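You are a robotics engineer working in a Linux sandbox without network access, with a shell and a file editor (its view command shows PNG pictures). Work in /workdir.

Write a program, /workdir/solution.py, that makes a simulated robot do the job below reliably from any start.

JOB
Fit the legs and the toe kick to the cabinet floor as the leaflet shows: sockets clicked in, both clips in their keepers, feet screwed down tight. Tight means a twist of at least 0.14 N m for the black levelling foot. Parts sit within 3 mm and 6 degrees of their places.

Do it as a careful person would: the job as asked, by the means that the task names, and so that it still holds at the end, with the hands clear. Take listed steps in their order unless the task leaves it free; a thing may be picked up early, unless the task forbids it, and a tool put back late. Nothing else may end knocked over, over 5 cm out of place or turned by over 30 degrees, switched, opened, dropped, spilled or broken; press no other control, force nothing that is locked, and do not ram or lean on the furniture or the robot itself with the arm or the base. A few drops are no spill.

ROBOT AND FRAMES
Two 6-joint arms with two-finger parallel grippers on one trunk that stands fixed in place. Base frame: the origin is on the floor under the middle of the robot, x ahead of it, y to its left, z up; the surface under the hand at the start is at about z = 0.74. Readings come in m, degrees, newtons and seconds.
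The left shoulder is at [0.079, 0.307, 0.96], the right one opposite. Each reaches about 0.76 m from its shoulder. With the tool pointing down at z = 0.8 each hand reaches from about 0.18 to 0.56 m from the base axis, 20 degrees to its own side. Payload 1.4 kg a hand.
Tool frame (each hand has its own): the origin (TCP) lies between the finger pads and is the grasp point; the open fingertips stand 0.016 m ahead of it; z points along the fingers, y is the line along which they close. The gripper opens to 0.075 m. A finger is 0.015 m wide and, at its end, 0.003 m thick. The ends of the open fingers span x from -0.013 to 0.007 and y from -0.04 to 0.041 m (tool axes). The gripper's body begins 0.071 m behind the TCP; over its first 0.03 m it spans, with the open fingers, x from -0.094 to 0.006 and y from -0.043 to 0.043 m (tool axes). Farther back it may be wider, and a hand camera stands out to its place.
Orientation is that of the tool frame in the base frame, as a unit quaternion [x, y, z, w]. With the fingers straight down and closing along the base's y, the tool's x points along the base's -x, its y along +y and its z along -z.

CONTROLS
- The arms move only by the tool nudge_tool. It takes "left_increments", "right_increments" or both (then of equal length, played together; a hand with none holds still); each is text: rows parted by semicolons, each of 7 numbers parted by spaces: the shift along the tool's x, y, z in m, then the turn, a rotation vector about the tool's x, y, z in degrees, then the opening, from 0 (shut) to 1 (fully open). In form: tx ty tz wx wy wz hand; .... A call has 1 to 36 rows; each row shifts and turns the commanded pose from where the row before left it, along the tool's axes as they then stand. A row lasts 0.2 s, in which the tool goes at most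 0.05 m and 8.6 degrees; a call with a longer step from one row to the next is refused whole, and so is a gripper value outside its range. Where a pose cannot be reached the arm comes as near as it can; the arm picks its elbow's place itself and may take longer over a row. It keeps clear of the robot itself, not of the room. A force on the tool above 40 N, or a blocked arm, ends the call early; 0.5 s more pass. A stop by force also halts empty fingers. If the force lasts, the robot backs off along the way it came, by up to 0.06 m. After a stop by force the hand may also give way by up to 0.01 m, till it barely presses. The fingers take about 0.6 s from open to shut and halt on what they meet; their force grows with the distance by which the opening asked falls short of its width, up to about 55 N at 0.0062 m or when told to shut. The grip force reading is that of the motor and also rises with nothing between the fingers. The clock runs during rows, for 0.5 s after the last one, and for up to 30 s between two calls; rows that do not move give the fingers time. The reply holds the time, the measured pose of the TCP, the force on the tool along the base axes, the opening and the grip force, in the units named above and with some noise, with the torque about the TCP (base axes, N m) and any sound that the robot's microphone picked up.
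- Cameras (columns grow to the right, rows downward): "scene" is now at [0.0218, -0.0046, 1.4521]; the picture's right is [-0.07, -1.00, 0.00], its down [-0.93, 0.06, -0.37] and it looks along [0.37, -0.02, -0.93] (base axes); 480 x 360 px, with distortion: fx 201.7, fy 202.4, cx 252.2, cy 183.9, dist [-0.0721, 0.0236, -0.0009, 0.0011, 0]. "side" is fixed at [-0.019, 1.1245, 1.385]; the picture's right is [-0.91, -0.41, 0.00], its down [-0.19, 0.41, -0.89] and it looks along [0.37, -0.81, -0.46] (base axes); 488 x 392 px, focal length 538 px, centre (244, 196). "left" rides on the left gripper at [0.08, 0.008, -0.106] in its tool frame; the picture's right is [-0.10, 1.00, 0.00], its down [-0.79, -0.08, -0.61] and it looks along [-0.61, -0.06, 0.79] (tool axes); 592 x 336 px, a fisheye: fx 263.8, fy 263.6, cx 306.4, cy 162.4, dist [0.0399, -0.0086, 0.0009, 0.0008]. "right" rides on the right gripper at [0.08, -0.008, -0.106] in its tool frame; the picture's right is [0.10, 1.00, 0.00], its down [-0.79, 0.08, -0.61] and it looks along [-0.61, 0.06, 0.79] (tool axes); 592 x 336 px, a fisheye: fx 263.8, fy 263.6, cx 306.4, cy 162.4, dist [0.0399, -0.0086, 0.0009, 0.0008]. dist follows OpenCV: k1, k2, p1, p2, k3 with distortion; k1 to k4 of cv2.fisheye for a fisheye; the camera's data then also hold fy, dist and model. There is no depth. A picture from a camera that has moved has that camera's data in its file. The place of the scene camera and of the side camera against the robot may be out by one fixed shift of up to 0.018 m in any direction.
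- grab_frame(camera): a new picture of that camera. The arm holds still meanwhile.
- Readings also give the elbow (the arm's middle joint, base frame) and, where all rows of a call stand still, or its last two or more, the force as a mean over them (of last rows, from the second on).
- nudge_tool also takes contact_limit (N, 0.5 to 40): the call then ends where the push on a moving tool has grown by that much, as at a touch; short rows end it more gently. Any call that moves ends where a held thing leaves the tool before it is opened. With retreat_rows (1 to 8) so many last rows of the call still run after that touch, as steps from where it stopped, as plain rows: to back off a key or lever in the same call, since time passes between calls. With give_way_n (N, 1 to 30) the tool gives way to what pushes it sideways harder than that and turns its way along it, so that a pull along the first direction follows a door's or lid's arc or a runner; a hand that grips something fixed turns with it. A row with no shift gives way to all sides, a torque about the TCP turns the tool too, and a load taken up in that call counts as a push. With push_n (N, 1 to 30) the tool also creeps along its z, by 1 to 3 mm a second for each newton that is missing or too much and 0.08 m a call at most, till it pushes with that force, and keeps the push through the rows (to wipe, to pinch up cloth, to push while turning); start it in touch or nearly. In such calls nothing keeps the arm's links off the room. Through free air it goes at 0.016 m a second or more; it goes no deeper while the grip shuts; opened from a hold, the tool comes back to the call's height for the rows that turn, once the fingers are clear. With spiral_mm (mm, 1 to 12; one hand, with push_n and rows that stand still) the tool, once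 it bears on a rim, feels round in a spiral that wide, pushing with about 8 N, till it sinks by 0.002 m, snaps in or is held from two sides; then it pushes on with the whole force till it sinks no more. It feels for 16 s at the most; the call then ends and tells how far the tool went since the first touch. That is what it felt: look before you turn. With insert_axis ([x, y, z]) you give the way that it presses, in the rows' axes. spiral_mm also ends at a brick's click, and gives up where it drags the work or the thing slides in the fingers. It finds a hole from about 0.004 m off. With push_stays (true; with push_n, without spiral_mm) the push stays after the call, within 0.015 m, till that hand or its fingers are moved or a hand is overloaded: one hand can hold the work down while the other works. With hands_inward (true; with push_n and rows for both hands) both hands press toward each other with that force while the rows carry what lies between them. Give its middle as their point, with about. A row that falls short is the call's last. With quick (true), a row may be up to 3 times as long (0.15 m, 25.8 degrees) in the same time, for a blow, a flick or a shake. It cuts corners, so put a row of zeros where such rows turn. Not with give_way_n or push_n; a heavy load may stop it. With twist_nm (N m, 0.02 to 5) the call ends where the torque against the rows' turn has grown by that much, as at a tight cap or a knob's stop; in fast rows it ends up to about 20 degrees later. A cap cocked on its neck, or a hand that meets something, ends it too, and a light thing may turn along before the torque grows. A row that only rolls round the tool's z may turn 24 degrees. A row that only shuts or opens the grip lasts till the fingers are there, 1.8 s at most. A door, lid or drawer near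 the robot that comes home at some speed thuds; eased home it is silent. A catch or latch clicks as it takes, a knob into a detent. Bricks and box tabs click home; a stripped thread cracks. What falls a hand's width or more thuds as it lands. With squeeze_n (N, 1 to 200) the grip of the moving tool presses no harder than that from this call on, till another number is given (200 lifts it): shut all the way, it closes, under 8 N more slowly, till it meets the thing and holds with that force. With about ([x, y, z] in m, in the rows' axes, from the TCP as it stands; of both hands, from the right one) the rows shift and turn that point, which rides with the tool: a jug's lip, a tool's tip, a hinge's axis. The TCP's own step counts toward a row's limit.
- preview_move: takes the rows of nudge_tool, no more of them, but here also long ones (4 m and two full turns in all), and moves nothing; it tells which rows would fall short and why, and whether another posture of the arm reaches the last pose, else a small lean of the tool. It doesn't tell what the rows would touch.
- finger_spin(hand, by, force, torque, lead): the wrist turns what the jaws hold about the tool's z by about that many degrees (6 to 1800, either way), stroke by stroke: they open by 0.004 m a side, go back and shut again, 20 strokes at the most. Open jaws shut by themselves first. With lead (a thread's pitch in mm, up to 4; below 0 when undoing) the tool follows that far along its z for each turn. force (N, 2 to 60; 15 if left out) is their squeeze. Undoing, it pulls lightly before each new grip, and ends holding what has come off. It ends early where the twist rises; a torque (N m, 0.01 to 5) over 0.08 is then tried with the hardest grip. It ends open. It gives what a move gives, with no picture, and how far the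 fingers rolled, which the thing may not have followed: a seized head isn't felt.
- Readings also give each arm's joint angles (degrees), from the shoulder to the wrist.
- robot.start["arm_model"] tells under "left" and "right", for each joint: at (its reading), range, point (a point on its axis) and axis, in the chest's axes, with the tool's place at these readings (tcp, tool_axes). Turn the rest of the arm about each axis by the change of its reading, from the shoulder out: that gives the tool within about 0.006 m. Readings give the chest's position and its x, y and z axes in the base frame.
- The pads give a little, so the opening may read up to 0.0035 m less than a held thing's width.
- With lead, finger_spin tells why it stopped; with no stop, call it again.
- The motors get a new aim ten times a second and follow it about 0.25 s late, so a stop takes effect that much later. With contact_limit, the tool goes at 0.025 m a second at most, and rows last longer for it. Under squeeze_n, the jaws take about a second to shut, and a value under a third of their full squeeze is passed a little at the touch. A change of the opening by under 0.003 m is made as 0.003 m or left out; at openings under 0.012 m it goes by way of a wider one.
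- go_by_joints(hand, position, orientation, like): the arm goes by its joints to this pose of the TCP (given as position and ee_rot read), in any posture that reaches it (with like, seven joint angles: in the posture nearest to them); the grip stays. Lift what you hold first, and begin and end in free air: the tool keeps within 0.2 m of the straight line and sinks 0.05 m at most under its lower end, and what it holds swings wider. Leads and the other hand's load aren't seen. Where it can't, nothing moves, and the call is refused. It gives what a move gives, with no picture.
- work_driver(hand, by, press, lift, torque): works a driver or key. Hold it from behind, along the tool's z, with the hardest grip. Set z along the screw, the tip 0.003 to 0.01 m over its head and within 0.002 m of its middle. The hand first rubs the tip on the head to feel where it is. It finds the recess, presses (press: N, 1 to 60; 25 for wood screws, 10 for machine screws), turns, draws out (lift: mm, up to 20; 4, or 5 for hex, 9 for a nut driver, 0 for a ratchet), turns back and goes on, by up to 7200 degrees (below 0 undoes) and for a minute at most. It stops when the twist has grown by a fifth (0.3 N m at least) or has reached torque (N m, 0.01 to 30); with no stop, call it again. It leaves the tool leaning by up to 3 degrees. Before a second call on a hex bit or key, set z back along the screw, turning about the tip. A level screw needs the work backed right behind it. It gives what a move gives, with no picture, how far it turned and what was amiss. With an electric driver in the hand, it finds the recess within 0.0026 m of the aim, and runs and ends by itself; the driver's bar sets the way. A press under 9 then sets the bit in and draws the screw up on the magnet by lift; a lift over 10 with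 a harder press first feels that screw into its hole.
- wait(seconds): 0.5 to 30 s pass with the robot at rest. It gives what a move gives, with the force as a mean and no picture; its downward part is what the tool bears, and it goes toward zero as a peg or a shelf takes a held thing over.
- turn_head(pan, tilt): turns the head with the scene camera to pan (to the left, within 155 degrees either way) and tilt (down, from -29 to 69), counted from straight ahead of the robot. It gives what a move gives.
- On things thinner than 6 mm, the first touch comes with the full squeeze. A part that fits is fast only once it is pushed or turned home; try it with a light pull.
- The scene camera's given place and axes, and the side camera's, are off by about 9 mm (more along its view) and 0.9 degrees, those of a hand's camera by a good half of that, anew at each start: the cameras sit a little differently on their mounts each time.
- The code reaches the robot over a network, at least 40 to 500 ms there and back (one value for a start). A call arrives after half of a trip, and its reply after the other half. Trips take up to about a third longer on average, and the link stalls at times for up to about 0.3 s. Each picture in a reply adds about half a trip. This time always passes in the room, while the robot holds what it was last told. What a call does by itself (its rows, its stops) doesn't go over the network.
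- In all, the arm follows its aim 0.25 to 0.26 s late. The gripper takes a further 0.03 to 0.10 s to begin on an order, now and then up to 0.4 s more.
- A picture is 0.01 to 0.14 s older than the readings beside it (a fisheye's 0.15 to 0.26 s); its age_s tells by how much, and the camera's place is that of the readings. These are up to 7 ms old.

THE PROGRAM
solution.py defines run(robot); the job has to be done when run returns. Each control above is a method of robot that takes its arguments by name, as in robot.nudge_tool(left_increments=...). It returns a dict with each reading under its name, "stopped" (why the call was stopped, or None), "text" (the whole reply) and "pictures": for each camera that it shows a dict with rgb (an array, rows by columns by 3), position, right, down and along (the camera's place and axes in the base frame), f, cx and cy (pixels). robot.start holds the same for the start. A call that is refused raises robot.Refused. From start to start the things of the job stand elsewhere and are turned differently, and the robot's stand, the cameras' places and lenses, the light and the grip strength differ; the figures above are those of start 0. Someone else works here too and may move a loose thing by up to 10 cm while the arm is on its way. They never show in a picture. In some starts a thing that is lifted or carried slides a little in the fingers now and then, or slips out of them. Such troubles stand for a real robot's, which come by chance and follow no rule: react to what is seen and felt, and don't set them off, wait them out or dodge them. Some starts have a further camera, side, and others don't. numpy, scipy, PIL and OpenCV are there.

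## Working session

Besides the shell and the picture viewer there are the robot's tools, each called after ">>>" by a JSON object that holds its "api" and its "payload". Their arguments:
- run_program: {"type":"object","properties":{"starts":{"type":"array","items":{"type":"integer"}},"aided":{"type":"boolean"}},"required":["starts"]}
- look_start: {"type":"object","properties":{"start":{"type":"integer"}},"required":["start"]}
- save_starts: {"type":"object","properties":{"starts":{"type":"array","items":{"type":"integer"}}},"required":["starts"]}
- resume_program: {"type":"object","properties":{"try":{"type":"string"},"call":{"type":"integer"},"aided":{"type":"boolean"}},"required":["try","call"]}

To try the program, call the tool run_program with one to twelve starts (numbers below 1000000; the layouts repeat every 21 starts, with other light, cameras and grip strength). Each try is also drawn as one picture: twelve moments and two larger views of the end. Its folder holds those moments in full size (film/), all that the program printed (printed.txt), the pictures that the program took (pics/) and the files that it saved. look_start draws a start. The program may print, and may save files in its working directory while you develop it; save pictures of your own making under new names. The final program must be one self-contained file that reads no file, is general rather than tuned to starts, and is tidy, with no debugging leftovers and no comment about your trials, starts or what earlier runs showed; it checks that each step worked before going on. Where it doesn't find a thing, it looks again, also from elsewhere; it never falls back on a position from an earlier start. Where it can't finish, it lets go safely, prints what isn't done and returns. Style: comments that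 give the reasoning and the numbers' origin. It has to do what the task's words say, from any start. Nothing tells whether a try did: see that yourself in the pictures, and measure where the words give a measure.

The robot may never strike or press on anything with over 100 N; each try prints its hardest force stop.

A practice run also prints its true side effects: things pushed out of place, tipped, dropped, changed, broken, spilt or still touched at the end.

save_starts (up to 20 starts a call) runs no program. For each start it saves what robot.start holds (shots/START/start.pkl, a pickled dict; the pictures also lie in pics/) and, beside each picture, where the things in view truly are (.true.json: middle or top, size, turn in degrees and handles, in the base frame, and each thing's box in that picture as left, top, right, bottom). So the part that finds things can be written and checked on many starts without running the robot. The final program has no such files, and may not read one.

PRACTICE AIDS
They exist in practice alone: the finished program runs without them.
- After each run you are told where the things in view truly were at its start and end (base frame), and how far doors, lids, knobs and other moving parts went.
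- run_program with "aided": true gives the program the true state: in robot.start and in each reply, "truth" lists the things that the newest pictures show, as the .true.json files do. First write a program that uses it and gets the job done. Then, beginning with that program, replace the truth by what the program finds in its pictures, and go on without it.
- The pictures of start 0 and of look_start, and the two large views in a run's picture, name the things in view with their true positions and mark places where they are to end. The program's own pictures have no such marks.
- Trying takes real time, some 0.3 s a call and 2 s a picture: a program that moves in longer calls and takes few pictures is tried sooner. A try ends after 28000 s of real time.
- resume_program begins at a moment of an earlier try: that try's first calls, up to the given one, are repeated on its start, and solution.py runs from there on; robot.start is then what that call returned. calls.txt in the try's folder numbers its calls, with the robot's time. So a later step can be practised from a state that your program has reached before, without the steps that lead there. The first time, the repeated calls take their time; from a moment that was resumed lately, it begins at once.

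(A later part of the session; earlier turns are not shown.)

```bash
cd /workdir && ls && ls runs | tail -20 && cat build.py && wc -l src/*
```

```text
__pycache__
b1.py
b2.py
b3.py
b4.py
b5.py
build.py
c1.py
c2.py
c3.py
cam.py
core.py
d1.py
d2.py
dev.py
e1.py
e2.py
e3.py
e4.py
e5.py
e6.py
e7.py
e8.py
e9.py
ed.py
ed1.py
ed10.py
ed11.py
ed12.py
ed13.py
ed14.py
ed15.py
ed16.py
ed17.py
ed18.py
ed19.py
ed2.py
ed20.py
ed21.py
ed22.py
ed23.py
ed24.py
ed25.py
ed26.py
ed3.py
ed4.py
ed5.py
ed6.py
ed7.py
ed8.py
ed9.py
fs.py
g.sh
hooks.py
kin.py
lg.sh
lint.py
mont.py
mv.py
pics
rect.py
rs.py
rs2.py
runs
rv.py
sf.py
shapefit.py
shapes.py
sheet.py
shots
solution.py
src
src_031
src_038
src_040
src_047
src_048b
src_053
src_v1
st.py
start0
survey.gz
t1.py
t10.py
t11.py
t12.py
t13.py
t14.py
t2.py
t20.py
t21.py
t22.py
t23.py
t24.py
t25.py
t3.py
t30.py
t31.py
t32.py
t33.py
t34.py
t35.py
t36.py
t37.py
t38.py
t39.py
t4.py
t40.py
t41.py
t42.py
t43.py
t44.py
t45.py
t46.py
t47.py
t48.py
t49.py
t5.py
t50.py
t51.py
t52.py
t53.py
t54.py
t55.py
t56.py
t57.py
t58.py
t6.py
t60.py
t61.py
t62.py
t63.py
t64.py
t65.py
t66.py
t67.py
t68.py
t69.py
t7.py
t8.py
t9.py
tmp
tp.py
u1.py
u2.py
u3.py
u4.py
up.py
ut.py
vis.py
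z.py
zc.py
054_start120
054_start121
054_start122
054_start123
054_start124
054_start138
054_start161
055_start161
056_start161
057_start161
058_start161
059_start161
060_start161
061_start161
062_start161
063_start161
064_start161
065_start161
066_start161
067_start161
import glob,sys
src=''.join(open(f).read() for f in sorted(glob.glob('/workdir/src/p*.py')))
open('/workdir/core.py','w').write(src)
if len(sys.argv)>1:
    open('/workdir/solution.py','w').write(src if sys.argv[1]=='final' else src+'\n\n'+open('/workdir/hooks.py').read()+'\n'+(open(sys.argv[1]).read() if sys.argv[1]!='dev' else ''))
   195 src/p1_geometry.py
   194 src/p2_shapes.py
   336 src/p3_vision.py
   152 src/p4_kinds.py
   549 src/p5_world.py
   248 src/p6_arm.py
   108 src/p7_survey.py
   274 src/p8_plan.py
   689 src/p9_job.py
  2745 total
```

```bash
cd /workdir && cp -r src src_067 && cat src/p9_job.py | sed -n 1,360p
```

```text
# ---------------------------------------------------------------------------------- handling

class Handler(Planner):
    """Taking, carrying and putting down."""

    def approach(self, plan):
        """Hover, look and plan anew, until a picture from right above bears the plan out.
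        If something hides the part from there, a picture from the side has to do."""
        above, proofs = None, []
        for loyalty in (1, 2, 3, 5, 8, 8, 8, 8):
            move = plan()
            self.intent, thing = (move, loyalty), move.thing
            distance, angle = gap(move.arm.pose, move.hover)
            count = len(self.loose(thing.kind))
            if above is None or distance > 0.02 or angle > 20:
                move.arm.travel(move.hover, FULL_OPENING)
                above = self.picture(move.arm.name)
                self.see_panel(above)
                self.review(above, thing)
            elif thing.seen_in in (above.number, *proofs):
                self.intent = None
                return move
            else:
                above = None
                for view in self.views(thing.middle, 0.12, thing, count=1):
                    self.review(view, thing)
                    proofs.append(view.number)
            if len(self.loose(thing.kind)) < count and thing.kind in self.missing():
                self.last_loss = thing.middle
                raise Trouble(f"a {thing.kind.name} is no longer where it was")
        raise Trouble(f"no good view of a {thing.kind.name}")

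    def close_on(self, move):
        """Go down from the hover and shut the fingers. By how much the tool missed its pose."""
        arm, thing, obstacles = move.arm, move.thing, Obstacles(self.heights([move.thing]))
        # As wide as the things around allow; the robot judges its way by the present opening.
        openings = np.minimum(move.width + GAPE * np.array([2.5, 2, 1.5, 1]), FULL_OPENING)
        opening = max(openings, key=lambda w: min(3, arm.clearance(move.pick[None], w, obstacles)[0]))
        arm.send([], opening, rest=2)
        # The tool rests up to a centimetre off its aim, so it settles before the tips pass the top.
        arm.settle(move.raised(move.top + 0.006), within=0.002, degrees=2, tries=3)
        # Fingers that stop too wide have caught a socket's plate or a holder, and try higher up.
        for height in (0, 0.003):
            arm.settle(move.raised(height), within=0.0015, degrees=1.5, tries=4)
            missed = untwist(inverse(move.pick) @ arm.pose)
            if norm(missed[:3]) > 0.007:
                raise Trouble(f"the fingers do not get down to the {thing.kind.name}")
            stopped = arm.send([], 0, rest=2, squeeze_n=200)["stopped"]
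            excess = arm.width - move.width + 0.0015
            if abs(excess) < 0.005 and not stopped:
                return missed
            if excess < 0 or height:
                raise Trouble(f"the fingers closed to {arm.width:.3f} m on the {thing.kind.name}")
            arm.send([], opening, rest=3)

    def grasp(self, move, lift=HOVER):
        arm, thing, missed = move.arm, move.thing, self.close_on(move)
        arm.load_from = thing.pose
        # The pads centre the part and square it up, but leave it free to turn about their line.
        thing.holder, thing.X = arm, inverse(move.pick @ twist(missed * [1, 0, 1, 0, 1, 0])) @ thing.pose
        arm.load_width, arm.load_as_taken = move.width, thing.X
        thing.cov = spread_in(spread((1.5, 0.7, 1.5), (1.5, 2, 3)), shift(-PAD) @ thing.X)
        if thing.kind is BOARDS:
            # From within its own plane the camera cannot tell the board's height and slope.
            thing.cov = spread_in(spread((0.5, 0.7, 0.5), (0.7, 0.2, 2)), shift(-PAD) @ thing.X)
        arm.follow([shift(h * lift * UP) @ arm.pose for h in (0.2, 0.5, 1)], rest=0)

    def watch(self, thing, view):
        """Measure panel and held part in one picture; the part may have slid in the fingers."""
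        panel_seen = self.see_panel(view)
        slacks = [spread(0.2, 0.15), spread((0.2, 1, 0.2), (3, 0.2, 3))] if thing.kind is BOARDS else \
            [spread((0.5, 0.3, 0.5), (0.5, 1, 0.5)), spread((4, 1, 4), (3, 12, 3))]
        if not self.see(view, thing, *(spread_in(slack, shift(-PAD) @ thing.X) for slack in slacks)):
            raise Trouble(f"the {thing.kind.name} is not in the fingers as it should be")
        return panel_seen

    def holding_at(self, thing, target):
        """The tool's pose, near its present one, that brings its load to a target."""
        tools = target @ thing.kind.alike @ inverse(thing.X)
        return min(tools, key=lambda M: gap(M, thing.holder.pose)[1])

    def let_go(self, thing, holder):
        arm = thing.holder
        arm.send([], arm.load_width + GAPE, rest=3)
        thing.hand_to(holder)
        thing.cov = thing.cov + spread(1.5, 1.5)
        self.withdraw(arm)

    def withdraw(self, arm):
        """Straight up, or as far up as the arm reaches."""
        arm.send([arm.as_read(shift(h * UP) @ arm.pose) for h in (0.01, 0.025, HOVER)], rest=2)

    def lower(self, thing, most):
        """Go down in small steps until the thing is felt to stand."""
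        arm, borne = thing.holder, []
        for _ in range(int(most / 0.002)):
            arm.send([shift(-0.002 * UP) @ arm.aim], rest=2)
            borne.append(arm.force[2])
            # The first step only turns the joints' friction round.
            if borne[-1] > min(borne[1:], default=np.inf) + (6 if thing.kind is BOARDS else 4):
                return

    def set_down(self, move):
        arm, thing, target, height = move.arm, move.thing, move.target, 0.008
        points, floor = thing.kind.points, self.support(target[:3, 3])
        arm.travel(shift(0.025 * UP) @ move.place)
        view = self.picture(arm.name)
        try:
            self.watch(thing, view)
        except Trouble:
            # How it hangs is not known then, so the feeling for the table starts higher up.
            height = 0.025
        else:
            self.review(view)
            if self.heights()[cells(carry(target, points))].max() > floor + 0.004:
                raise Trouble(f"the place for the {thing.kind.name} is no longer free")
        # The hand makes up for the lean that the part has taken, if it can, but not for its heading.
        righted = twist([0, 0, 0, *np.cross((move.place @ thing.X)[:3, 2], target[:3, 2])])
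        for turn in (righted, LEVEL):
            hanging = carry(turn @ move.place @ thing.X, points)
            way = carry(target, points).mean(0) - hanging.mean(0)
            pose = shift([*way[:2], floor + height - hanging[:, 2].min()]) @ turn @ move.place
            if joint_room(arm.joints_at(pose)) > 0 and gap(pose, move.place)[1] < 15:
                break
        arm.settle(pose, thing.tip, 0.003, 2, tries=2)
        self.lower(thing, height + 0.014)
        if carry(thing.pose, points)[:, 2].min() > floor + height + 0.002:
            self.withdraw(arm)
            raise Trouble(f"something is under the {thing.kind.name}")
        self.let_go(thing, None)

    def hook_in(self, drag):
        """A stretched arm comes to rest some 3 mm off at random, so it may need several goes."""
        arm, entry = drag.arm, drag.raised(drag.top + 0.006)
        arm.send([], 0, rest=2, squeeze_n=200)
        for _ in range(3):
            arm.settle(entry, FINGERTIP, 0.0015, 2, tries=8)
            if norm(arm.off(entry, FINGERTIP)[:3]) < 0.0025:
                arm.anchor(arm.pose)
                return arm.work(FINGERTIP, [(pose, 0 * UP) for pose in between(entry, drag.pick, 3)], rest=2)
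        raise Trouble(f"the fingers do not get to the {drag.thing.kind.name}")

    def draw_nearer(self, drag):
        arm, thing = drag.arm, drag.thing
        if drag.width:
            self.close_on(drag)
            arm.anchor(arm.pose)
        else:
            self.hook_in(drag)
        # As the joints turn back, their friction makes the hand bear down with some 3 N. That keeps
        # a hook in a socket, but would overturn the light clip.
        arm.work(FINGERTIP, [(pose, 3 * UP * (thing.kind is CLIPS)) for pose in drag.track], rest=2)
        # Should the part stay where it is, the next try will be another.
        arm.mishaps.append(drag.pick)
        arm.send([], drag.width + GAPE * (drag.width > 0), rest=3)
        self.withdraw(arm)
        # It may have tipped or stayed behind, so it is found anew.
        self.things.remove(thing)
        self.last_loss = thing.middle + drag.way
        for view in self.views(self.last_loss, 0.12, count=1):
            self.review(view)

    def put_aside(self, thing):
        """A closer look may replace a thing by a new entry, so it is known by kind and place."""
        def plan():
            if not self.loose(thing.kind):
                raise Trouble(f"the {thing.kind.name} is not there")
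            return self.plan_aside(min(self.loose(thing.kind), key=lambda t: norm(t.middle - thing.middle)))

        self.carry_out(self.approach(plan))

    def carry_out(self, move):
        if isinstance(move, Drag):
            return self.draw_nearer(move)
        self.grasp(move)
        if move.final:
            move.arm.travel(shift((move.thing.kind.stroke + 0.025) * UP) @ move.place)
        else:
            self.set_down(move)

    def bring(self, kind, seat):
        """Take a part and carry it over its seat, if need be putting it down on the way."""
        for _ in range(7):
            other = next((thing for thing in self.loose()
                          if thing.kind is not kind and self.lies_on(thing, kind, self.panel @ seat)), None)
            if other:
                self.put_aside(other)
                continue
            self.search(lambda: [kind] * (not self.loose(kind)))
            move = self.approach(lambda: self.plan(kind, self.panel @ seat))
            self.carry_out(move)
            if move.final:
                return move.thing
        raise Trouble(f"the {kind.name} cannot be brought to its seat")

    def endangered(self, thing):
        """Whether a part is out of reach, or will be once others are fitted, and can be fetched now."""
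        if thing.kind not in (LEGS, CLIPS, FEET) or self.access(thing, self.heights_when_fitted(thing)).costs.min() \
                < min(self.access(thing).costs.min() + 3, 99):
            return False
        try:
            return bool(self.plan_aside(thing))
        except Trouble:
            return False

    def gather(self):
        for _ in range(6):
            thing = next(filter(self.endangered, self.loose()), None)
            if thing is None:
                return
            self.put_aside(thing)

    # -- moving the panel

    def draw_panel(self, way):
        """Clear the way, then pull with a hand on each near socket, so that it does not turn."""
        self.panel_track = shift(np.outer((0, 1), way)) @ self.panel
        room = np.zeros(MAP_SHAPE, np.float32)
        for pose in self.panel_track:
            stamp(room, PANEL_ROOM, pose)
        for _ in self.things[:]:
            thing = next((t for t in self.loose() if room[cells(carry(t.pose, t.kind.points))].any()), None)
            if thing:
                self.put_aside(thing)
        self.panel_track = ()
        sockets = sorted((t for t in self.things if t.kind is SOCKETS and t.done), key=lambda t: t.middle[0])
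        for arm in self.arms.values():
            arm.park()
        for arm in self.arms.values():
            socket = max(sockets[:2], key=lambda t: arm.side * t.middle[1])
            access = Access([arm], SOCKETS, socket.pose, Obstacles(self.heights([socket])))
            move = self.cheapest([Move([arm], socket, access, access, access.costs + SOCKETS.costs)], [],
                                 "no hand can pull the panel")
            arm.follow(arm.route(move.hover, FULL_OPENING), FULL_OPENING, rest=2)
            self.see_panel(self.picture(arm.name))
            self.close_on(move)
            arm.anchor(arm.pose)
        holds = {arm: arm.pose for arm in self.arms.values()}
        # It slides at about 10 N; the hands take turns, 6 mm at a time.
        for share in np.linspace(0, 1, 2 + int(norm(way) / 0.006)):
            for arm, hold in holds.items():
                arm.work(PAD, [(shift(share * way) @ hold, 5 * unit(way))], rest=0)
        moved = np.mean([carry(arm.pose, PAD) - carry(hold, PAD) for arm, hold in holds.items()], 0)
        for arm, hold in holds.items():
            arm.work(PAD, [(shift(moved) @ hold, 0 * UP)])
        for arm in holds:
            arm.send([], FULL_OPENING, rest=3)
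            self.withdraw(arm)
        self.panel_moved(moved)

    def push_panel(self, way):
        """Push it away with the flat of the shut fingers, on the middle of its near edge."""
        across = self.panel[:3, 1] * np.sign(self.panel[0, 1])
        edge = self.panel[:3, 3] - 0.124 * unit(way) / (unit(way) @ across) - 0.012 * UP
        poses = hand_pose(edge, np.degrees(np.arctan2(across[1], across[0])) + [90, -90], 0) @ shift(-2 * PAD)
        arm, pose = max(itertools.product(self.arms.values(), poses), key=lambda choice: joint_room(
            choice[0].joints_at(shift(np.outer((0, 1), way)) @ choice[1])).min())
        back = shift(-0.015 * unit(way))
        arm.travel(shift(HOVER * UP) @ back @ pose, FULL_OPENING)
        self.see_panel(self.picture(arm.name))
        arm.send([], 0, rest=2, squeeze_n=200)
        arm.settle(back @ pose, within=0.002, degrees=2, tries=3)
        arm.anchor(back @ pose)
        arm.work(PAD, [(pose, force * unit(way)) for force in (0, 3, 6, 9)]
                 + [(shift(s * way) @ pose, 12 * unit(way)) for s in np.linspace(0, 1, 2 + int(norm(way) / 0.004))])
        moved = carry(arm.pose, 2 * PAD) - carry(pose, 2 * PAD)
        arm.work(PAD, [(shift(moved) @ M @ pose, 0 * UP) for M in (LEVEL, back)])
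        self.withdraw(arm)
        self.panel_moved(moved)

    def panel_moved(self, moved):
        self.calibration.panel = shift(moved * [1, 1, 0]) @ self.calibration.panel
        self.calibration.loosen_panel(6, 2)
        self.inspect_panel()


# ----------------------------------------------------------------------------------- fitting

# Of the foot's thread, from its fall per turn.
PITCH = 0.0025
# N m as read. The joints' friction may make up half of it, which leaves well over 0.14.
TIGHT = 0.45
# The opening in which the fingers pass round the foot's disc.
ROUND_THE_FOOT = 0.064


class Sweep:
    """The longest clockwise turn about a seat's axis that an arm can make with a grasp."""

    STEP = 7.5

    def __init__(self, arm, seat, grasp, obstacles):
        self.arm, self.seat, self.grasp = arm, seat, grasp
        self.tip = inverse(grasp)[:3, 3]
        headings = -np.arange(0, 720, self.STEP)
        tools = self.pose(headings, 0)
        free = np.minimum(*(joint_room(arm.joints_at(self.pose(headings, h))) for h in (0, 0.04))) > 4
        free[free] = arm.clearance(tools[free], ROUND_THE_FOOT, obstacles) >= 2
        runs = [list(run) for ok, run in itertools.groupby(range(len(free)), free.__getitem__) if ok]
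        self.headings = headings[max(runs, key=len, default=[0])]
        # Strokes for the thread's 3.6 turns, and a leaning tool is less exact.
        self.cost = 1300 / (np.ptp(self.headings) + 1) + ((180 - tilt(grasp)) / 25) ** 2 + 2 * arm.parked

    def pose(self, heading, height):
        return shift(height * UP) @ self.arm.scene.panel @ self.seat @ rot(2, heading) @ self.grasp

    def way(self, start, end):
        return np.linspace(start, end, 2 + int(abs(end - start) / self.STEP))

    def reached(self):
        """The heading at which the tool is now."""
        middle = self.headings.mean()
        return middle + np.degrees(untwist(self.arm.pose @ inverse(self.pose(middle, 0)))[5])


class Fitter(Handler):
    """The leaflet's steps. A seat is a pose in the panel's frame."""

    def line_up(self, thing, target, height, within, degrees=1.0):
        """Bring a held part to a height over a target in the panel's frame."""
        arm = thing.holder
        if not self.watch(thing, self.picture(arm.name)):
            raise Trouble("the panel is not where it was")
        goal = self.holding_at(thing, self.panel @ target)
        slid = norm(carry(thing.X, thing.kind.shape.middle) - carry(arm.load_as_taken, thing.kind.shape.middle))
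        if joint_room(arm.joints_at(goal)) < -1.5 or slid > 0.012 or tilt(inverse(arm.load_as_taken) @ thing.X) > 15:
            raise Trouble(f"as the {thing.kind.name} sits in the fingers, it cannot be fitted")
        arm.settle(shift(height * UP) @ goal, thing.tip, within, degrees, tries=5)
        arm.anchor(shift(height * UP) @ goal)
        return goal

    def enter(self, thing, seat, stirs, depth=0.009):
        """Get a part's tip into the mouth of its seat, and to some depth."""
        arm, stroke = thing.holder, thing.kind.stroke
        self.line_up(thing, seat, stroke + 0.007, 0.002)
        # A camera measures worst along its view, so later tries go a little short and long.
        sight = unit(carry(inverse(self.panel @ seat) @ arm.pose, CAMERA_PLACE) * [1, 1, 0])
        for offset, stir in zip(mm(0, 0, 1.5, -1.5, -1.5, 1.5, -2.5, 2.5), itertools.cycle(stirs)):
            goal = self.line_up(thing, seat @ shift(offset * sight), stroke + 0.0025, 0.0008)

            def at(depth):
                return shift((stroke - depth) * UP) @ goal

            # The tip rests on the rim and is pushed sideways all round, under a load that eases
            # and grows again: at some moment it slides, and drops in. Stir is that push in N.
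            k = np.arange(28 * (stir > 0))
            down, side = np.interp(k, (0, 17, 27), (7, 2, 7)), np.interp(k, (0, 6, 21, 27), (0.4, 1, 0.9, 0.3)) * stir
            circling = [(at(0), (s * np.cos(a), s * np.sin(a), -f)) for a, s, f in zip(np.radians(60) * k, side, down)]
            arm.work(thing.tip, [(at(0), 0 * UP), (at(0.0015), 0 * UP)] + circling
                     + [(at(depth * share), -3 * UP) for share in (1 / 3, 2 / 3, 1)])
            if arm.height_over(at(depth), thing.tip) < min(0.0045, depth / 2):
                return goal
            arm.work(thing.tip, [(at(-h), 0 * UP) for h in (0, 0.003, 0.006)])
        raise Trouble(f"the {thing.kind.name} does not find its seat")

    def push_home(self, thing, goal, force):
        """Press ever harder until a snap is heard or the force is reached, then ease off."""
        arm, depth = thing.holder, thing.kind.stroke - 0.009
```

```bash
cd /workdir && cat src/p9_job.py | sed -n 360,700p; cat hooks.py
```

```text
        arm, depth = thing.holder, thing.kind.stroke - 0.009
        moves = [(shift(h * UP) @ goal, -3 * UP) for h in np.linspace(depth, 0, 2 + int(depth / 0.006))]
        reached = 3
        for asked in range(min(force, 18), 55, 6):
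            reply = arm.work(thing.tip, moves + [(goal, -f * UP) for f in np.arange(reached, asked + 1, 3)])
            moves, reached = [], asked
            if self.snapped or reply["short"] or arm.force[2] > force:
                break
        arm.work(thing.tip, [(goal, -f * UP) for f in np.linspace(reached, 2, 5)])

    def fit_socket(self, seat):
        socket = self.bring(SOCKETS, seat)
        self.snapped = False
        self.push_home(socket, self.enter(socket, seat, (0, 3.5)), 33)
        if not self.snapped:
            raise Trouble("the socket does not click in")
        self.let_go(socket, self.calibration)

    def fit_leg(self, seat):
        leg = self.bring(LEGS, seat)
        self.snapped = False
        self.push_home(leg, self.enter(leg, seat, (0,)), 9)
        self.let_go(leg, self.calibration)

    def fit_board(self, seat):
        """Nothing guides the board, so it is put down by sight, measured, and set again until
        its keepers stand under the tongues' places; these have 1.5 mm of play."""
        for _ in range(6):
            board = self.in_seat(BOARDS, seat) or self.place_board(seat)
            self.measure_board(board)
            # Along the board a clip can make up for more by turning, and a fitted one proves it right.
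            limits = [[0.0027, 0.003] if self.in_seat(CLIPS, X) else [0.0018, 0.0015] for X in self.seats(CLIPS)]
            if (self.keeper_errors(board, seat) < limits).all():
                return
            board.hand_to(None)
        raise Trouble("the toe kick does not come to stand in its place")

    def keeper_errors(self, board, seat):
        """How far each keeper is from its place, along the board and across it."""
        return np.abs(carry(inverse(self.panel) @ board.pose, KEEPERS) - carry(seat, KEEPERS))[:, :2]

    def place_board(self, seat):
        near = any(gap(t.pose, self.panel @ seat)[0] < 0.02 and gap(t.pose, self.panel @ seat)[1] < 6
                   for t in self.loose(BOARDS))
        if near:
            # Lifted only a little, it may even have a clip in a keeper.
            move = self.approach(lambda: self.plan(BOARDS, self.panel @ seat))
            self.grasp(move, 0.008)
        board = move.thing if near else self.bring(BOARDS, seat)
        for clip in self.things:
            clip.done &= clip.kind is not CLIPS
        self.line_up(board, seat, 0.005 if near else 0.008, 0.002)
        arm, goal = board.holder, shift(0.004 * UP) @ self.line_up(board, seat, 0.004, 0.0012, 0.5)
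        # Pressing it down would bend the wrist and push the board along by millimetres. So it is
        # lined up just above the panel, and slides the last bit as the fingers ease.
        for _ in range(30):
            heights = carry(inverse(self.panel) @ board.pose, KEEPERS)[:, 2]
            if (self.keeper_errors(board, seat) < (0.0008, 0.0006)).all() and np.abs(heights - 0.004).max() < 0.002:
                break
            arm.come_again(0.4 * arm.off(goal, board.tip), board.tip)
        self.let_go(board, self.calibration)
        return board

    def fit_clip(self, seat):
        """Slide the ring down its leg; if the tongue lands on the keeper's rim, turn a little."""
        board, clip = self.in_seat(BOARDS, self.seats(BOARDS)[0]), self.bring(CLIPS, seat)
        x, y, _ = min(carry(inverse(seat) @ board.X, KEEPERS), key=norm)
        arm, goal = clip.holder, self.enter(clip, seat @ rot(2, np.clip(np.degrees(x / -y), -2, 2)), (2.5,))
        # Only a board that has stayed in its place has the tongue in its keeper.
        board.done = False
        arm.work(clip.tip, [(shift(h * UP) @ goal, -UP) for h in (0.045, 0.035, 0.025, 0.017)], rest=0)
        for turn in (0, 2, -2, 4, -4):
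            turned = goal @ clip.X @ rot(2, turn) @ inverse(clip.X)
            arm.work(clip.tip, [(shift(h * UP) @ turned, -f * UP)
                                for h, f in ((0.015, 0), (0.011, 1), (0.008, 1), (0.005, 1), (0.002, 2), (0, 3))], rest=2)
            if arm.height_over(goal, clip.tip) < 0.0042:
                return self.let_go(clip, self.calibration)
            arm.work(clip.tip, [(shift(h * UP) @ turned, 0 * UP) for h in (0.01, 0.016)])
        raise Trouble("the clip's tongue does not go into its keeper")

    def fit_foot(self, seat):
        """Stand the stud in the leg, where it sinks 5 mm before it meets the thread."""
        foot = self.bring(FEET, seat)
        self.enter(foot, seat, (2.5,), 0.005)
        foot.holder.send([shift(0.001 * UP) @ foot.holder.aim])
        self.let_go(foot, self.calibration)
        foot.X = seat @ shift((FEET.stroke - 0.005) * UP)

    # -- screwing

    def screw_down(self, foot, seat):
        """Turn the foot down stroke by stroke, with the arm and grasp that sweep farthest."""
        obstacles = Obstacles(self.heights([foot]))
        sweep = min((Sweep(arm, seat, grasp, obstacles) for arm in self.arms.values()
                     for grasp in FEET.grasps[(tilt(FEET.grasps) > 125) & (FEET.costs == 0)]), key=lambda sweep: sweep.cost)
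        arm, first, height = sweep.arm, sweep.headings[0], (foot.X - seat)[2, 3]
        if len(sweep.headings) < 3:
            raise Trouble("no hand can turn the foot")
        arm.travel(sweep.pose(first, 0.04), FULL_OPENING)
        view = self.picture(arm.name)
        if not self.measure(foot, view) or norm((foot.X - seat)[:2, 3]) > 0.006:
            self.check(foot, seat @ shift(height * UP), 0.006, 12)
        arm.settle(sweep.pose(first, height + 0.018), sweep.tip, 0.002, 2, tries=2)
        unseen = 360
        for _ in range(int(2400 / np.ptp(sweep.headings))):
            arm.settle(sweep.pose(first, height), sweep.tip, tries=3)
            if unseen > 180:
                # A look now and then tells whether the thread draws the foot down as it should.
                height, unseen = self.foot_height(foot, sweep, height), 0
                arm.settle(sweep.pose(first, height), sweep.tip, tries=2)
            arm.anchor(sweep.pose(first, height))
            tight, now, height = self.stroke(sweep, height)
            if tight:
                height = self.foot_height(foot, sweep, height)
                self.withdraw(arm)
                if height > 0.0025:
                    raise Trouble("the foot jams before it is down")
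                return
            arm.work(sweep.tip, [(sweep.pose(p, height), 0 * UP) for p in sweep.way(now, first)])
            unseen += first - now
        raise Trouble("the foot does not come tight")

    def foot_height(self, foot, sweep, expected):
        """How far the foot stands above its seat, seen from between the open fingers."""
        foot.X, foot.cov = sweep.seat @ shift(expected * UP), spread((1.5, 1.5, 0.5), (0.5, 0.5, 0))
        self.measure(foot, self.picture(sweep.arm.name))
        return max(0, (foot.X - sweep.seat)[2, 3])

    def stroke(self, sweep, height):
        """Grip, turn and open. Whether the foot came tight, and the heading and height reached."""
        arm, first, now = sweep.arm, sweep.headings[0], sweep.headings[0]

        def sunk(heading):
            return max(0, height - (first - heading) / 360 * PITCH)

        def turn(headings, push, **options):
            return arm.work(sweep.tip, [(sweep.pose(p, sunk(p)), -push * UP) for p in headings], **options)

        def tighten():
            """Against the thread's end each further degree adds about 0.1 N m."""
            for more in np.arange(1.5, 14, 1.5):
                turn([now - more], 1, rest=2, squeeze_n=28)
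                if arm.torque[2] > TIGHT and arm.send([], rest=3) and arm.torque[2] > TIGHT:
                    return True
            return False

        # The thread ends abruptly. The pads, squeezing 14 N, slip at about 0.5 N m and so spare
        # it; the stop on twist, which friction can also set off, keeps the slipping short.
        # That stop needs the turn in pieces, as it takes its direction from the whole call.
        arm.send([], 0, rest=2, squeeze_n=14)
        tight, limits, last = False, [0.07, 0.14, 0.25], sweep.headings[-1]
        while limits and now > last and not tight and abs(arm.width - FEET.widths[0]) < 0.005:
            start, now = now, max(now - (120 if sunk(now) > 0.003 else 45), last)
            if turn(sweep.way(start, now), 2, twist_nm=limits[0])["short"] or arm.torque[2] > 0.2:
                now, limits = sweep.reached(), limits[1:]
                tight = tighten()
                now = sweep.reached()
                if not tight:
                    arm.send([], rest=1, squeeze_n=14)
        # The fingers open while they still twist, so that nothing turns the foot back.
        arm.send([], ROUND_THE_FOOT, rest=3)
        return tight, now, sunk(now)

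    # -- checking

    def in_seat(self, kind, seat):
        return next((thing for thing in self.things if thing.kind is kind and thing.holder is self.calibration
                     and norm((thing.X - seat)[:2, 3]) < 0.04), None)

    def measure(self, thing, view):
        """Measure a fitted part against the panel."""
        return self.see_panel(view) and self.see(view, thing, spread(1, 1), spread(4, 6), least=0.45)

    def check(self, thing, seat, within, degrees):
        """See that a part is in its place; if it is not, it counts as loose again."""
        def pictures():
            # The hand that has just let go sees it from above, unless the board is in the way.
            for arm in self.arms.values():
                if norm(arm.pose[:3, 3] - thing.middle) < 0.1 and thing.kind is not CLIPS:
                    yield self.picture(arm.name)
            yield from self.views(thing.middle, 0.09, thing)

        seen = 0
        for view in pictures():
            if self.measure(thing, view):
                X = min(inverse(seat) @ thing.X @ thing.kind.alike, key=lambda X: gap(X, LEVEL)[1])
                angle = tilt(X) if thing.kind in (LEGS, FEET) else gap(X, LEVEL)[1]
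                # Seen from above, a height is less sure than a place; least so that of a clip,
                # whose tongue is hidden, and which was felt to go down.
                off = carry(X, thing.kind.shape.middle) - thing.kind.shape.middle
                off[2] *= 0.3 if thing.kind is CLIPS else 0.6
                if norm(off) < within and angle < degrees:
                    return
                seen += 1
        thing.hand_to(None)
        if not seen:
            self.things.remove(thing)
        raise Trouble(f"the {thing.kind.name} is not in its place")

    def measure_board(self, board):
        """Look across both ends of the board; only they and the keepers show a slide along it."""
        slides = shift(grid((-15, 15), (0, 0), (0, 0), 1.5))
        board.cov = board.cov + spread((4, 1, 0), (0, 0, 0.3))
        for end in carry(self.panel, mm((-150, -85, 30), (150, -85, 30))):
            if not any(self.see_standing(view, board, slides)
                       for view in self.views(end, 0.1, count=2, facing=self.panel[:3, 1])):
                self.things.remove(board)
                raise Trouble("the toe kick is not where it was put")


# --------------------------------------------------------------------------------------- job

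class Job(Fitter):
    def open_steps(self):
        """The seats whose part is not yet fitted and checked, in the leaflet's order. Far seats
        come first, as the hand has to lean over the near ones to reach them."""
        return [(kind, seat) for kind in LEAFLET_ORDER
                for seat in sorted(self.seats(kind), key=lambda X: -(self.panel @ X)[0, 3])
                if not getattr(self.in_seat(kind, seat), "done", False)]

    def prepare(self):
        self.inspect()
        self.search(self.missing)
        self.gather()

    def make_reachable(self):
        """Fingers can only hold the toe kick upright, and so they reach less far than for the rest."""
        for _ in range(3):
            way = self.panel_way()
            if way is None:
                return
            self.draw_panel(way)

    def restore_panel(self):
        """Put the panel back; it stops 15 mm short, as the leaflet may stand right behind."""
        for _ in range(3):
            way = (self.panel_start - self.panel)[:3, 3] * [1, 1, 0]
            if way[0] < 0.035:
                return
            self.push_panel(way - 0.015 * unit(way))
        raise Trouble("the panel does not go back to its place")

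    def step(self, kind, seat):
        # The panel lies loose and creeps a little under each push.
        self.calibration.loosen_panel(0.5, 0.1)
        if kind is LEGS and not any(thing.kind is LEGS and thing.done for thing in self.things):
            self.make_reachable()
        if kind is BOARDS or self.in_seat(kind, seat) is None:
            {SOCKETS: self.fit_socket, LEGS: self.fit_leg, BOARDS: self.fit_board,
             CLIPS: self.fit_clip, FEET: self.fit_foot}[kind](seat)
        thing = self.in_seat(kind, seat)
        if kind is FEET:
            self.screw_down(thing, seat)
        elif kind is not BOARDS:
            # The job allows 3 mm and 6 degrees. A socket that has clicked can be nowhere else.
            self.check(thing, seat, *((0.005, 8) if kind is SOCKETS else (0.0027, 5.5)))
        if kind not in (BOARDS, CLIPS):
            thing.X = seat
        thing.done = True

    def recover(self):
        """Open empty hands before they move, and take stock before a held part is put down."""
        for arm in self.arms.values():
            if arm.load is None and not arm.opening:
                arm.send([], max(arm.width + GAPE, 0.04), rest=3)
        # With the long board a hand cannot get out of the head's view.
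        if all(thing.holder not in self.arms.values() for thing in self.things if thing.kind is BOARDS):
            self.look_round()
        for arm in self.arms.values():
            if arm.load:
                self.set_down(self.plan_aside(arm.load))

    def attempt(self, action, *arguments):
        """Whether an action goes through. Whatever stops it, the hands must stay in control."""
        try:
            action(*arguments)
            return True
        except Exception as trouble:
            self.note(trouble)
            return False

    def note(self, trouble):
        print(f"Setback: {trouble}.")
        self.intent = None
        for arm in self.arms.values():
            if not arm.parked:
                arm.mishaps.append(arm.pose)

    def work(self):
        """Go on with the first open step; after a mishap take stock and try again."""
        self.panel_start = self.panel
        setbacks, fewest, in_order = 0, np.inf, self.attempt(self.prepare)
        while self.open_steps() and setbacks < 10:
            setbacks += 1
            if len(self.open_steps()) < fewest:
                setbacks, fewest = 0, len(self.open_steps())
                for arm in self.arms.values():
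                    arm.mishaps.clear()
            in_order = (in_order or self.attempt(self.recover)) and self.attempt(self.step, *self.open_steps()[0])
        if not self.open_steps() and not any(self.attempt(self.restore_panel) for _ in range(2)):
            print("Not done: the panel lies nearer to the robot than it did.")

    def clear_away(self, arm):
        """What is still held is stood on whatever lies under it, never dropped."""
        if arm.load:
            self.lower(arm.load, 0.3)
            self.let_go(arm.load, None)
        elif not arm.parked:
            arm.send([], max(arm.width, arm.opening, 0.064), rest=3)
            arm.send([shift(0.03 * UP) @ arm.read_pose])
        arm.park()

    def finish(self):
        if any(arm.load for arm in self.arms.values()):
            self.attempt(self.recover)
        for arm in self.arms.values():
            if not any(self.attempt(self.clear_away, arm) for _ in range(3)):
                print(f"Not done: the {arm.name} hand is not back at the robot's side.")
        for kind, seat in self.open_steps():
            print(f"Not done: the {kind.name} at {np.round(seat[:2, 3], 3)} m from the panel's middle.")


def run(robot):
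    job = Job(robot)
    # What the head does not make out straight ahead, it may when turned.
    if not any(job.attempt(job.begin, pan) for pan in (0, 15, -15)):
        print("Not done: anything, as the table could not be made out.")
        return
    job.work()
    job.finish()
# ---- development hooks
import time as _time, pickle as _pickle, json as _json, glob as _glob, os as _os, traceback as _tb
np.set_printoptions(precision=1,suppress=True,linewidth=220)
_LOG=open('log.txt','w',buffering=1); _T0=_time.time(); _ST=int(_os.getcwd().split('start')[-1].split('_')[0])
def log(*a): print('%4.0f'%(_time.time()-_T0),*a,file=_LOG)
def kname(n): return [k for k in('socket','foot','clip','board','panel','leg') if k in n][0].replace('board','toe kick')
def yaw(X): return np.degrees(np.arctan2(X[1,0],X[0,0]))
def fmt(X): return '%s %s'%(np.round(X[:3,3]*1000,1),np.round(np.degrees(Rotation.from_matrix(X[:3,:3]).as_rotvec()),1))
_CENTRE={'socket':5.5,'leg':39,'foot':15.5}
class Dev:
    t=0; truth=[]; pics=0; calls=0; scene=None; last=None
def truth0():
    T={}
    for f in _glob.glob(f'/workdir/shots/{_ST%21}/pics/*.true.json'):
        for t in _json.load(open(f))['things']: T[(t['name'],tuple(t['centre']))]=t
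    return list(T.values())
def versus(t,tr):
    if not tr: return '%s %s t%.0f'%(t.kind.name,np.round(t.middle*1000).astype(int),tilt(t.pose))
    u=min(tr,key=lambda u:norm(u['centre']-t.middle)); per=360/len(t.kind.alike); dy=(yaw(t.pose)-u['yaw']+per/2)%per-per/2
    return '%s%s %s y%.0f t%.0f/%d d%.2f'%(t.kind.name,'' if kname(u['name'])==t.kind.name else '!='+kname(u['name']),np.round((t.middle-u['centre'])*1000).astype(int),dy if per>20 else 0,tilt(t.pose),u['tilt'],t.seen_from)
def panel_versus(S,tr):
    for u in tr:
        if 'panel' in u['name']: return 'panel err %s %.1f'%(np.round((S.panel[:3,3]-u['centre'])*1000-[0,0,9],1),(yaw(S.panel)-u['yaw']+180)%360-180)
def draw(v,bodies,s=2):
    im=cv2.resize((255*(v.rgb[:,:,::-1]/255.)**0.7).astype('uint8'),None,fx=s,fy=s,interpolation=cv2.INTER_CUBIC)
    for i,(sh,X) in enumerate(bodies):
        if sh in (HOUSING,PLATFORM): continue
        for p in Outline(v,sh,X,bodies[:i]+bodies[i+1:],1).uv: cv2.circle(im,tuple(int(a) for a in np.round((p+.5)*s-.5)),int(s>=4),(0,0,255),-1)
    return np.ascontiguousarray(im[::-1,::-1] if v.fisheye else im)
def state(S):
    import copy
    c=S.calibration
    return dict(cal=dict(c.__dict__),mat=S.mat,fixed=S.fixed,mats=dict(S.mats),start=getattr(S,'panel_start',None),
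      things=[(t.kind.name,t.X,t.cov,t.seen_from,None if t.holder is None else 'panel' if t.holder is c else t.holder.name) for t in S.things],done=[t.done for t in S.things],
      arms={n:{k:v for k,v in a.__dict__.items() if k!='scene'} for n,a in S.arms.items()})
def restore(S,d):
    S.calibration.__dict__.update(d['cal']); S.mat,S.fixed,S.mats=d['mat'],d['fixed'],d['mats']; K={k.name:k for k in(*SMALL_KINDS,BOARDS)}; S.things=[]; S.panel_start=d.get('start')
    for n,a in d['arms'].items(): S.arms[n].__dict__.update(a)
    for k,X,cov,sf,h in d['things']:
        t=Thing(K[k],X,cov,sf); t.holder=None if h is None else S.calibration if h=='panel' else S.arms[h]; S.things.append(t)
    for t,x in zip(S.things,d.get('done',[])): t.done=x
def dump(o,name):
    import gzip
    with gzip.open(name,'wb',1) as f: _pickle.dump(o,f)
def undump(name):
    import gzip
    return _pickle.load(gzip.open(name,'rb'))
class Spy:
    def __init__(s,robot): s.r=robot; s.start=robot.start; s.Refused=robot.Refused; Dev.truth=robot.start.get('truth',[])
    def __getattr__(s,name):
        def f(**k):
            r=getattr(s.r,name)(**k); Dev.calls+=1
            if name=='grab_frame': Dev.pic=r['pictures'][k['camera']]; Dev.truth=r.get('truth',[])
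            if name!='grab_frame': Dev.t=r.get('t',0)
            extra=[l for l in r['text'].split('\n') if not l.startswith(('t:','left_','right_','left joints','right joints','chest','head pan','stops so far'))]
            if extra and name!='grab_frame': log('  call',Dev.calls,name,{a:b for a,b in k.items() if 'incr' not in a},' | '.join(extra)[:400])
            return r
        return f
def wrap(cls,name):
    def deco(g):
        old=getattr(cls,name); setattr(cls,name,lambda *a,**k:g(old,*a,**k))
    return deco
@wrap(Scene,'picture')
def _(old,S,name):
    v=old(S,name); Dev.pics+=1; Dev.scene=S
    d=state(S); d['mat']=d['fixed']=None
    dump(dict(pic=Dev.pic,name=name,state=d,truth=Dev.truth),'v%03d.gz'%Dev.pics); log('picture',Dev.pics,name,'call',Dev.calls); return v
@wrap(Calibration,'learn')
def _(old,c,predict,view,fit):
    X,cov=c.expect(predict,view); old(c,predict,view,fit)
    log('  learn',predict.__name__,'q%.2f s%.2f n%.0f'%(fit.quality,fit.score,fit.support),fmt(inverse(X)@fit.X),'off',c.offsets(view.name) if view.name in SIDES else '',panel_versus(Dev.scene,Dev.truth) if c.panel is not None else '')
@wrap(Scene,'see')
def _(old,S,view,thing,*a,**k):
    X=thing.pose; r=old(S,view,thing,*a,**k); f=Dev.last
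    log('  see',r,'q%.2f s%.2f n%.0f c%.2f'%(f.quality,f.score,f.support,f.colours()[0] if f.support else 0),fmt(inverse(X)@thing.pose),versus(thing,Dev.truth)); return r
@wrap(Scene,'add')
def _(old,S,thing):
    old(S,thing)
    if thing.seen_from<0.6 or thing.kind is BOARDS: log('  add',versus(thing,Dev.truth))
_best_fit=best_fit
def best_fit(*a,**k):
    Dev.last=_best_fit(*a,**k); return Dev.last
def guarded(f):
    def run(robot):
        try: f(Spy(robot))
        except (Exception,TooMany): log(_tb.format_exc()); print(_tb.format_exc()[-300:])
    return run
@wrap(Arm,'settle')
def _(old,A,goal,point=PAD,*a,**k):
    n=Dev.calls; r=old(A,goal,point,*a,**k); o=A.off(goal,point); log('  settle',Dev.calls-n,o[:3]*1000,np.degrees(o[3:]),'F%.0f'%norm(A.force)); return r
def _planned(old,S,*a):
    t0=_time.time(); m=old(S,*a); kind=m.thing.kind
    if isinstance(m,Drag):
        log('plan DRAG',kind.name,np.round(m.thing.middle*1000).astype(int),m.arm.name,'c%.1f w%.0f lean%.0f'%(m.cost,m.width*1000,180-tilt(m.pick)),m.arm.joints_at(m.pick),m.way*1000,'%.1fs'%(_time.time()-t0)); return m
    hp=lambda M:'lean%.0f room%.0f roll%.0f'%(180-tilt(M),joint_room(m.arm.joints_at(M)),m.arm.joints_at(M)[5])
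    log('plan',kind.name,np.round(m.thing.middle*1000).astype(int),m.arm.name,'c%.1f g%d w%.1f'%(m.cost,m.index[1],kind.costs[m.index[1]]),hp(m.pick),'->',hp(m.place),np.round(m.target[:3,3]*1000).astype(int),'final' if m.final else 'STAGE','%.1fs'%(_time.time()-t0)); return m
wrap(Planner,'plan')(_planned); wrap(Planner,'plan_aside')(_planned)
def checkpoint(S,name=''):
    dump(state(S),'cp_%d.gz'%Dev.calls); log('CHECKPOINT',name,Dev.calls)
def resumed(robot,run,call,cls=None):
    pics=_pickle.load(open(f'/workdir/shots/{_ST%21}/start.pkl','rb'))['pictures']; robot.start=dict(robot.start,pictures=pics)
    S=(cls or Job)(robot); restore(S,undump(f'/workdir/runs/{run}/cp_{call}.gz')); Dev.scene=S; Dev.calls=call; Dev.resumed=True; return S
def stat(A,goal,thing,tag):
    o=A.off(goal,thing.X[:3,3]); log(tag,'off',o[:3]*1000,np.degrees(o[3:]),'F',A.force,'w%.1f'%(A.width*1000),'aim-read',(A.aim-A.read_pose)[:3,3]*1000)
def true_in(t,seat):
    P=[u for u in Dev.truth if 'panel' in u['name']]; 
    if not P or not Dev.truth: return 'no truth'
    P=P[0]; u=min(Dev.truth,key=lambda u:norm(u['centre']-t.middle)); S=Dev.scene
    F=shift(np.add(P['centre'],[0,0,.009]))@rot(2,np.clip((yaw(S.panel)-P['yaw']+180)%360-180,-.5,.5)+P['yaw'])@seat
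    c={'socket':(0,0,5.5),'leg':(0,0,39),'foot':(0,0,15.5),'clip':(0,-11,10),'toe kick':(0,6.2,42)}[t.kind.name]; per=360/len(t.kind.alike)
    return 'TRUE %s y%.0f t%d'%(carry(inverse(F),u['centre'])*1000-c,(u['yaw']-yaw(F)+per/2)%per-per/2,u['tilt'])
def rel(t,seat):
    S=Dev.scene; X=min(inverse(S.panel@seat)@t.pose@t.kind.alike,key=lambda X:gap(X,LEVEL)[1]); return fmt(X)+' '+true_in(t,seat)
def seat_of(t): return min(Dev.scene.seats(t.kind),key=lambda X:norm(((Dev.scene.panel@X)[:3,3]-t.pose[:3,3])[:2]))
def read_rel(t): return fmt(min(inverse(Dev.scene.panel@seat_of(t))@t.pose@t.kind.alike,key=lambda X:gap(X,LEVEL)[1]))
@wrap(Arm,'work')
def _(old,A,*a,**k):
    r=old(A,*a,**k); log('>>   work',Dev.calls,read_rel(A.load) if A.load else '','F',A.force,'T',np.round(r[A.name+'_ft_torque'],2).tolist(),'w%.1f'%(A.width*1000)); return r
@wrap(Job,'watch')
def _(old,S,t,v):
    try: return old(S,t,v)
    finally: log('>> watch',Dev.pics,'q%.2f'%Dev.last.quality,rel(t,seat_of(t)))
@wrap(Job,'lower')
def _(old,S,t,most):
    A=t.holder; o=A.send; z=[]
    def send(*a,**k):
        r=o(*a,**k); z.append((round(A.pose[2,3]*1000,1),round(A.force[2],1))); return r
    A.send=send; old(S,t,most); del A.send; log('>> lower',' '.join('%.1f:%.1f'%p for p in z),read_rel(t))
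@wrap(Job,'step')
def _(old,S,kind,seat):
    checkpoint(S); log('== STEP',kind.name,np.round((S.panel@seat)[:2,3]*1000),'call',Dev.calls,'t%.0f'%Dev.t,'cpu%.0f'%_time.process_time()); old(S,kind,seat)
    t=S.in_seat(kind,seat); log('== result',kind.name,t and t.done,t and rel(t,seat))
@wrap(Job,'note')
def _(old,S,trouble):
    log('!! TROUBLE',trouble,'call',Dev.calls,'pic',Dev.pics,' '.join(f.name for f in _tb.extract_tb(trouble.__traceback__) if f.name not in('_','<lambda>','_planned'))); old(S,trouble); checkpoint(S)
    if not isinstance(trouble,Trouble): log(_tb.format_exc())
    Dev.troubles=getattr(Dev,'troubles',0)+1
    if Dev.troubles>=MAX_TROUBLES: raise TooMany('too many troubles')
MAX_TROUBLES=7
class TooMany(BaseException): pass
@wrap(Job,'gather')
def _(old,S):
    if not Dev.resumed: surveyed(S)
    old(S)
Dev.resumed=False
def surveyed(S):
    tr=truth0(); dump(state(S),'survey.gz'); log('== survey',panel_versus(S,tr),len(S.things),[k.name for k in S.missing()],'; '.join(versus(t,tr) for t in S.things))
@wrap(Job,'stroke')
def _(old,S,sweep,h):
    r=old(S,sweep,h); log('>> stroke',sweep.arm.name,sweep.headings[[0,-1]],'lean%.0f'%(180-tilt(sweep.grasp)),r[0],'%.0f h%.1f'%(r[1],r[2]*1000)); return r
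@wrap(Job,'measure')
def _(old,S,t,v):
    r=old(S,t,v); log('>> measure',Dev.pics,r,'q%.2f'%Dev.last.quality,rel(t,seat_of(t))); return r
@wrap(Job,'measure_board')
def _(old,S,t):
    old(S,t); log('>> check_board',rel(t,seat_of(t)))
@wrap(Job,'grasp')
def _(old,S,m,*a):
    old(S,m,*a); log('>> grasped',m.thing.kind.name,'w%.1f'%(m.arm.width*1000),'call',Dev.calls)
_run=run
run=guarded(_run)
def go_on(robot,name,call):
    S=resumed(robot,name,call); start=S.panel_start
    def prepare():
        if start is not None: S.panel_start=start
        if any(a.load or not a.opening for a in S.arms.values()): S.recover()
        if not any(t.done for t in S.things): Job.prepare(S)
    S.prepare=prepare; S.work(); S.finish()
for _n in ('draw_panel','push_panel','draw_nearer'):
    @wrap(Job,_n)
    def _(old,S,a,_n=_n):
        checkpoint(S); log('== ',_n,a*1000 if _n!='draw_nearer' else '','call',Dev.calls); old(S,a); log('== done',_n,fmt(S.panel),panel_versus(S,Dev.truth))
def at_picture(robot,run,n,call):
    pics=_pickle.load(open(f'/workdir/shots/{_ST%21}/start.pkl','rb'))['pictures']; robot.start=dict(robot.start,pictures=pics)
    S=Job(robot); d=undump(f'/workdir/runs/{run}/v%03d.gz'%n)['state']; s=undump(f'/workdir/runs/{run}/survey.gz'); d['mat'],d['fixed']=s['mat'],s['fixed']
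    restore(S,d); Dev.scene=S; Dev.calls=call; Dev.resumed=True; return S
```

```bash
cd /workdir && python3 build.py dev && python3 lint.py 130; df -h /workdir | tail -1; du -sh runs
```

```text
unbound []
unused []
no such attr []
long [] lines 2745
/dev/vda        252G  6.7G   75G   9% /
4.7G	runs
```

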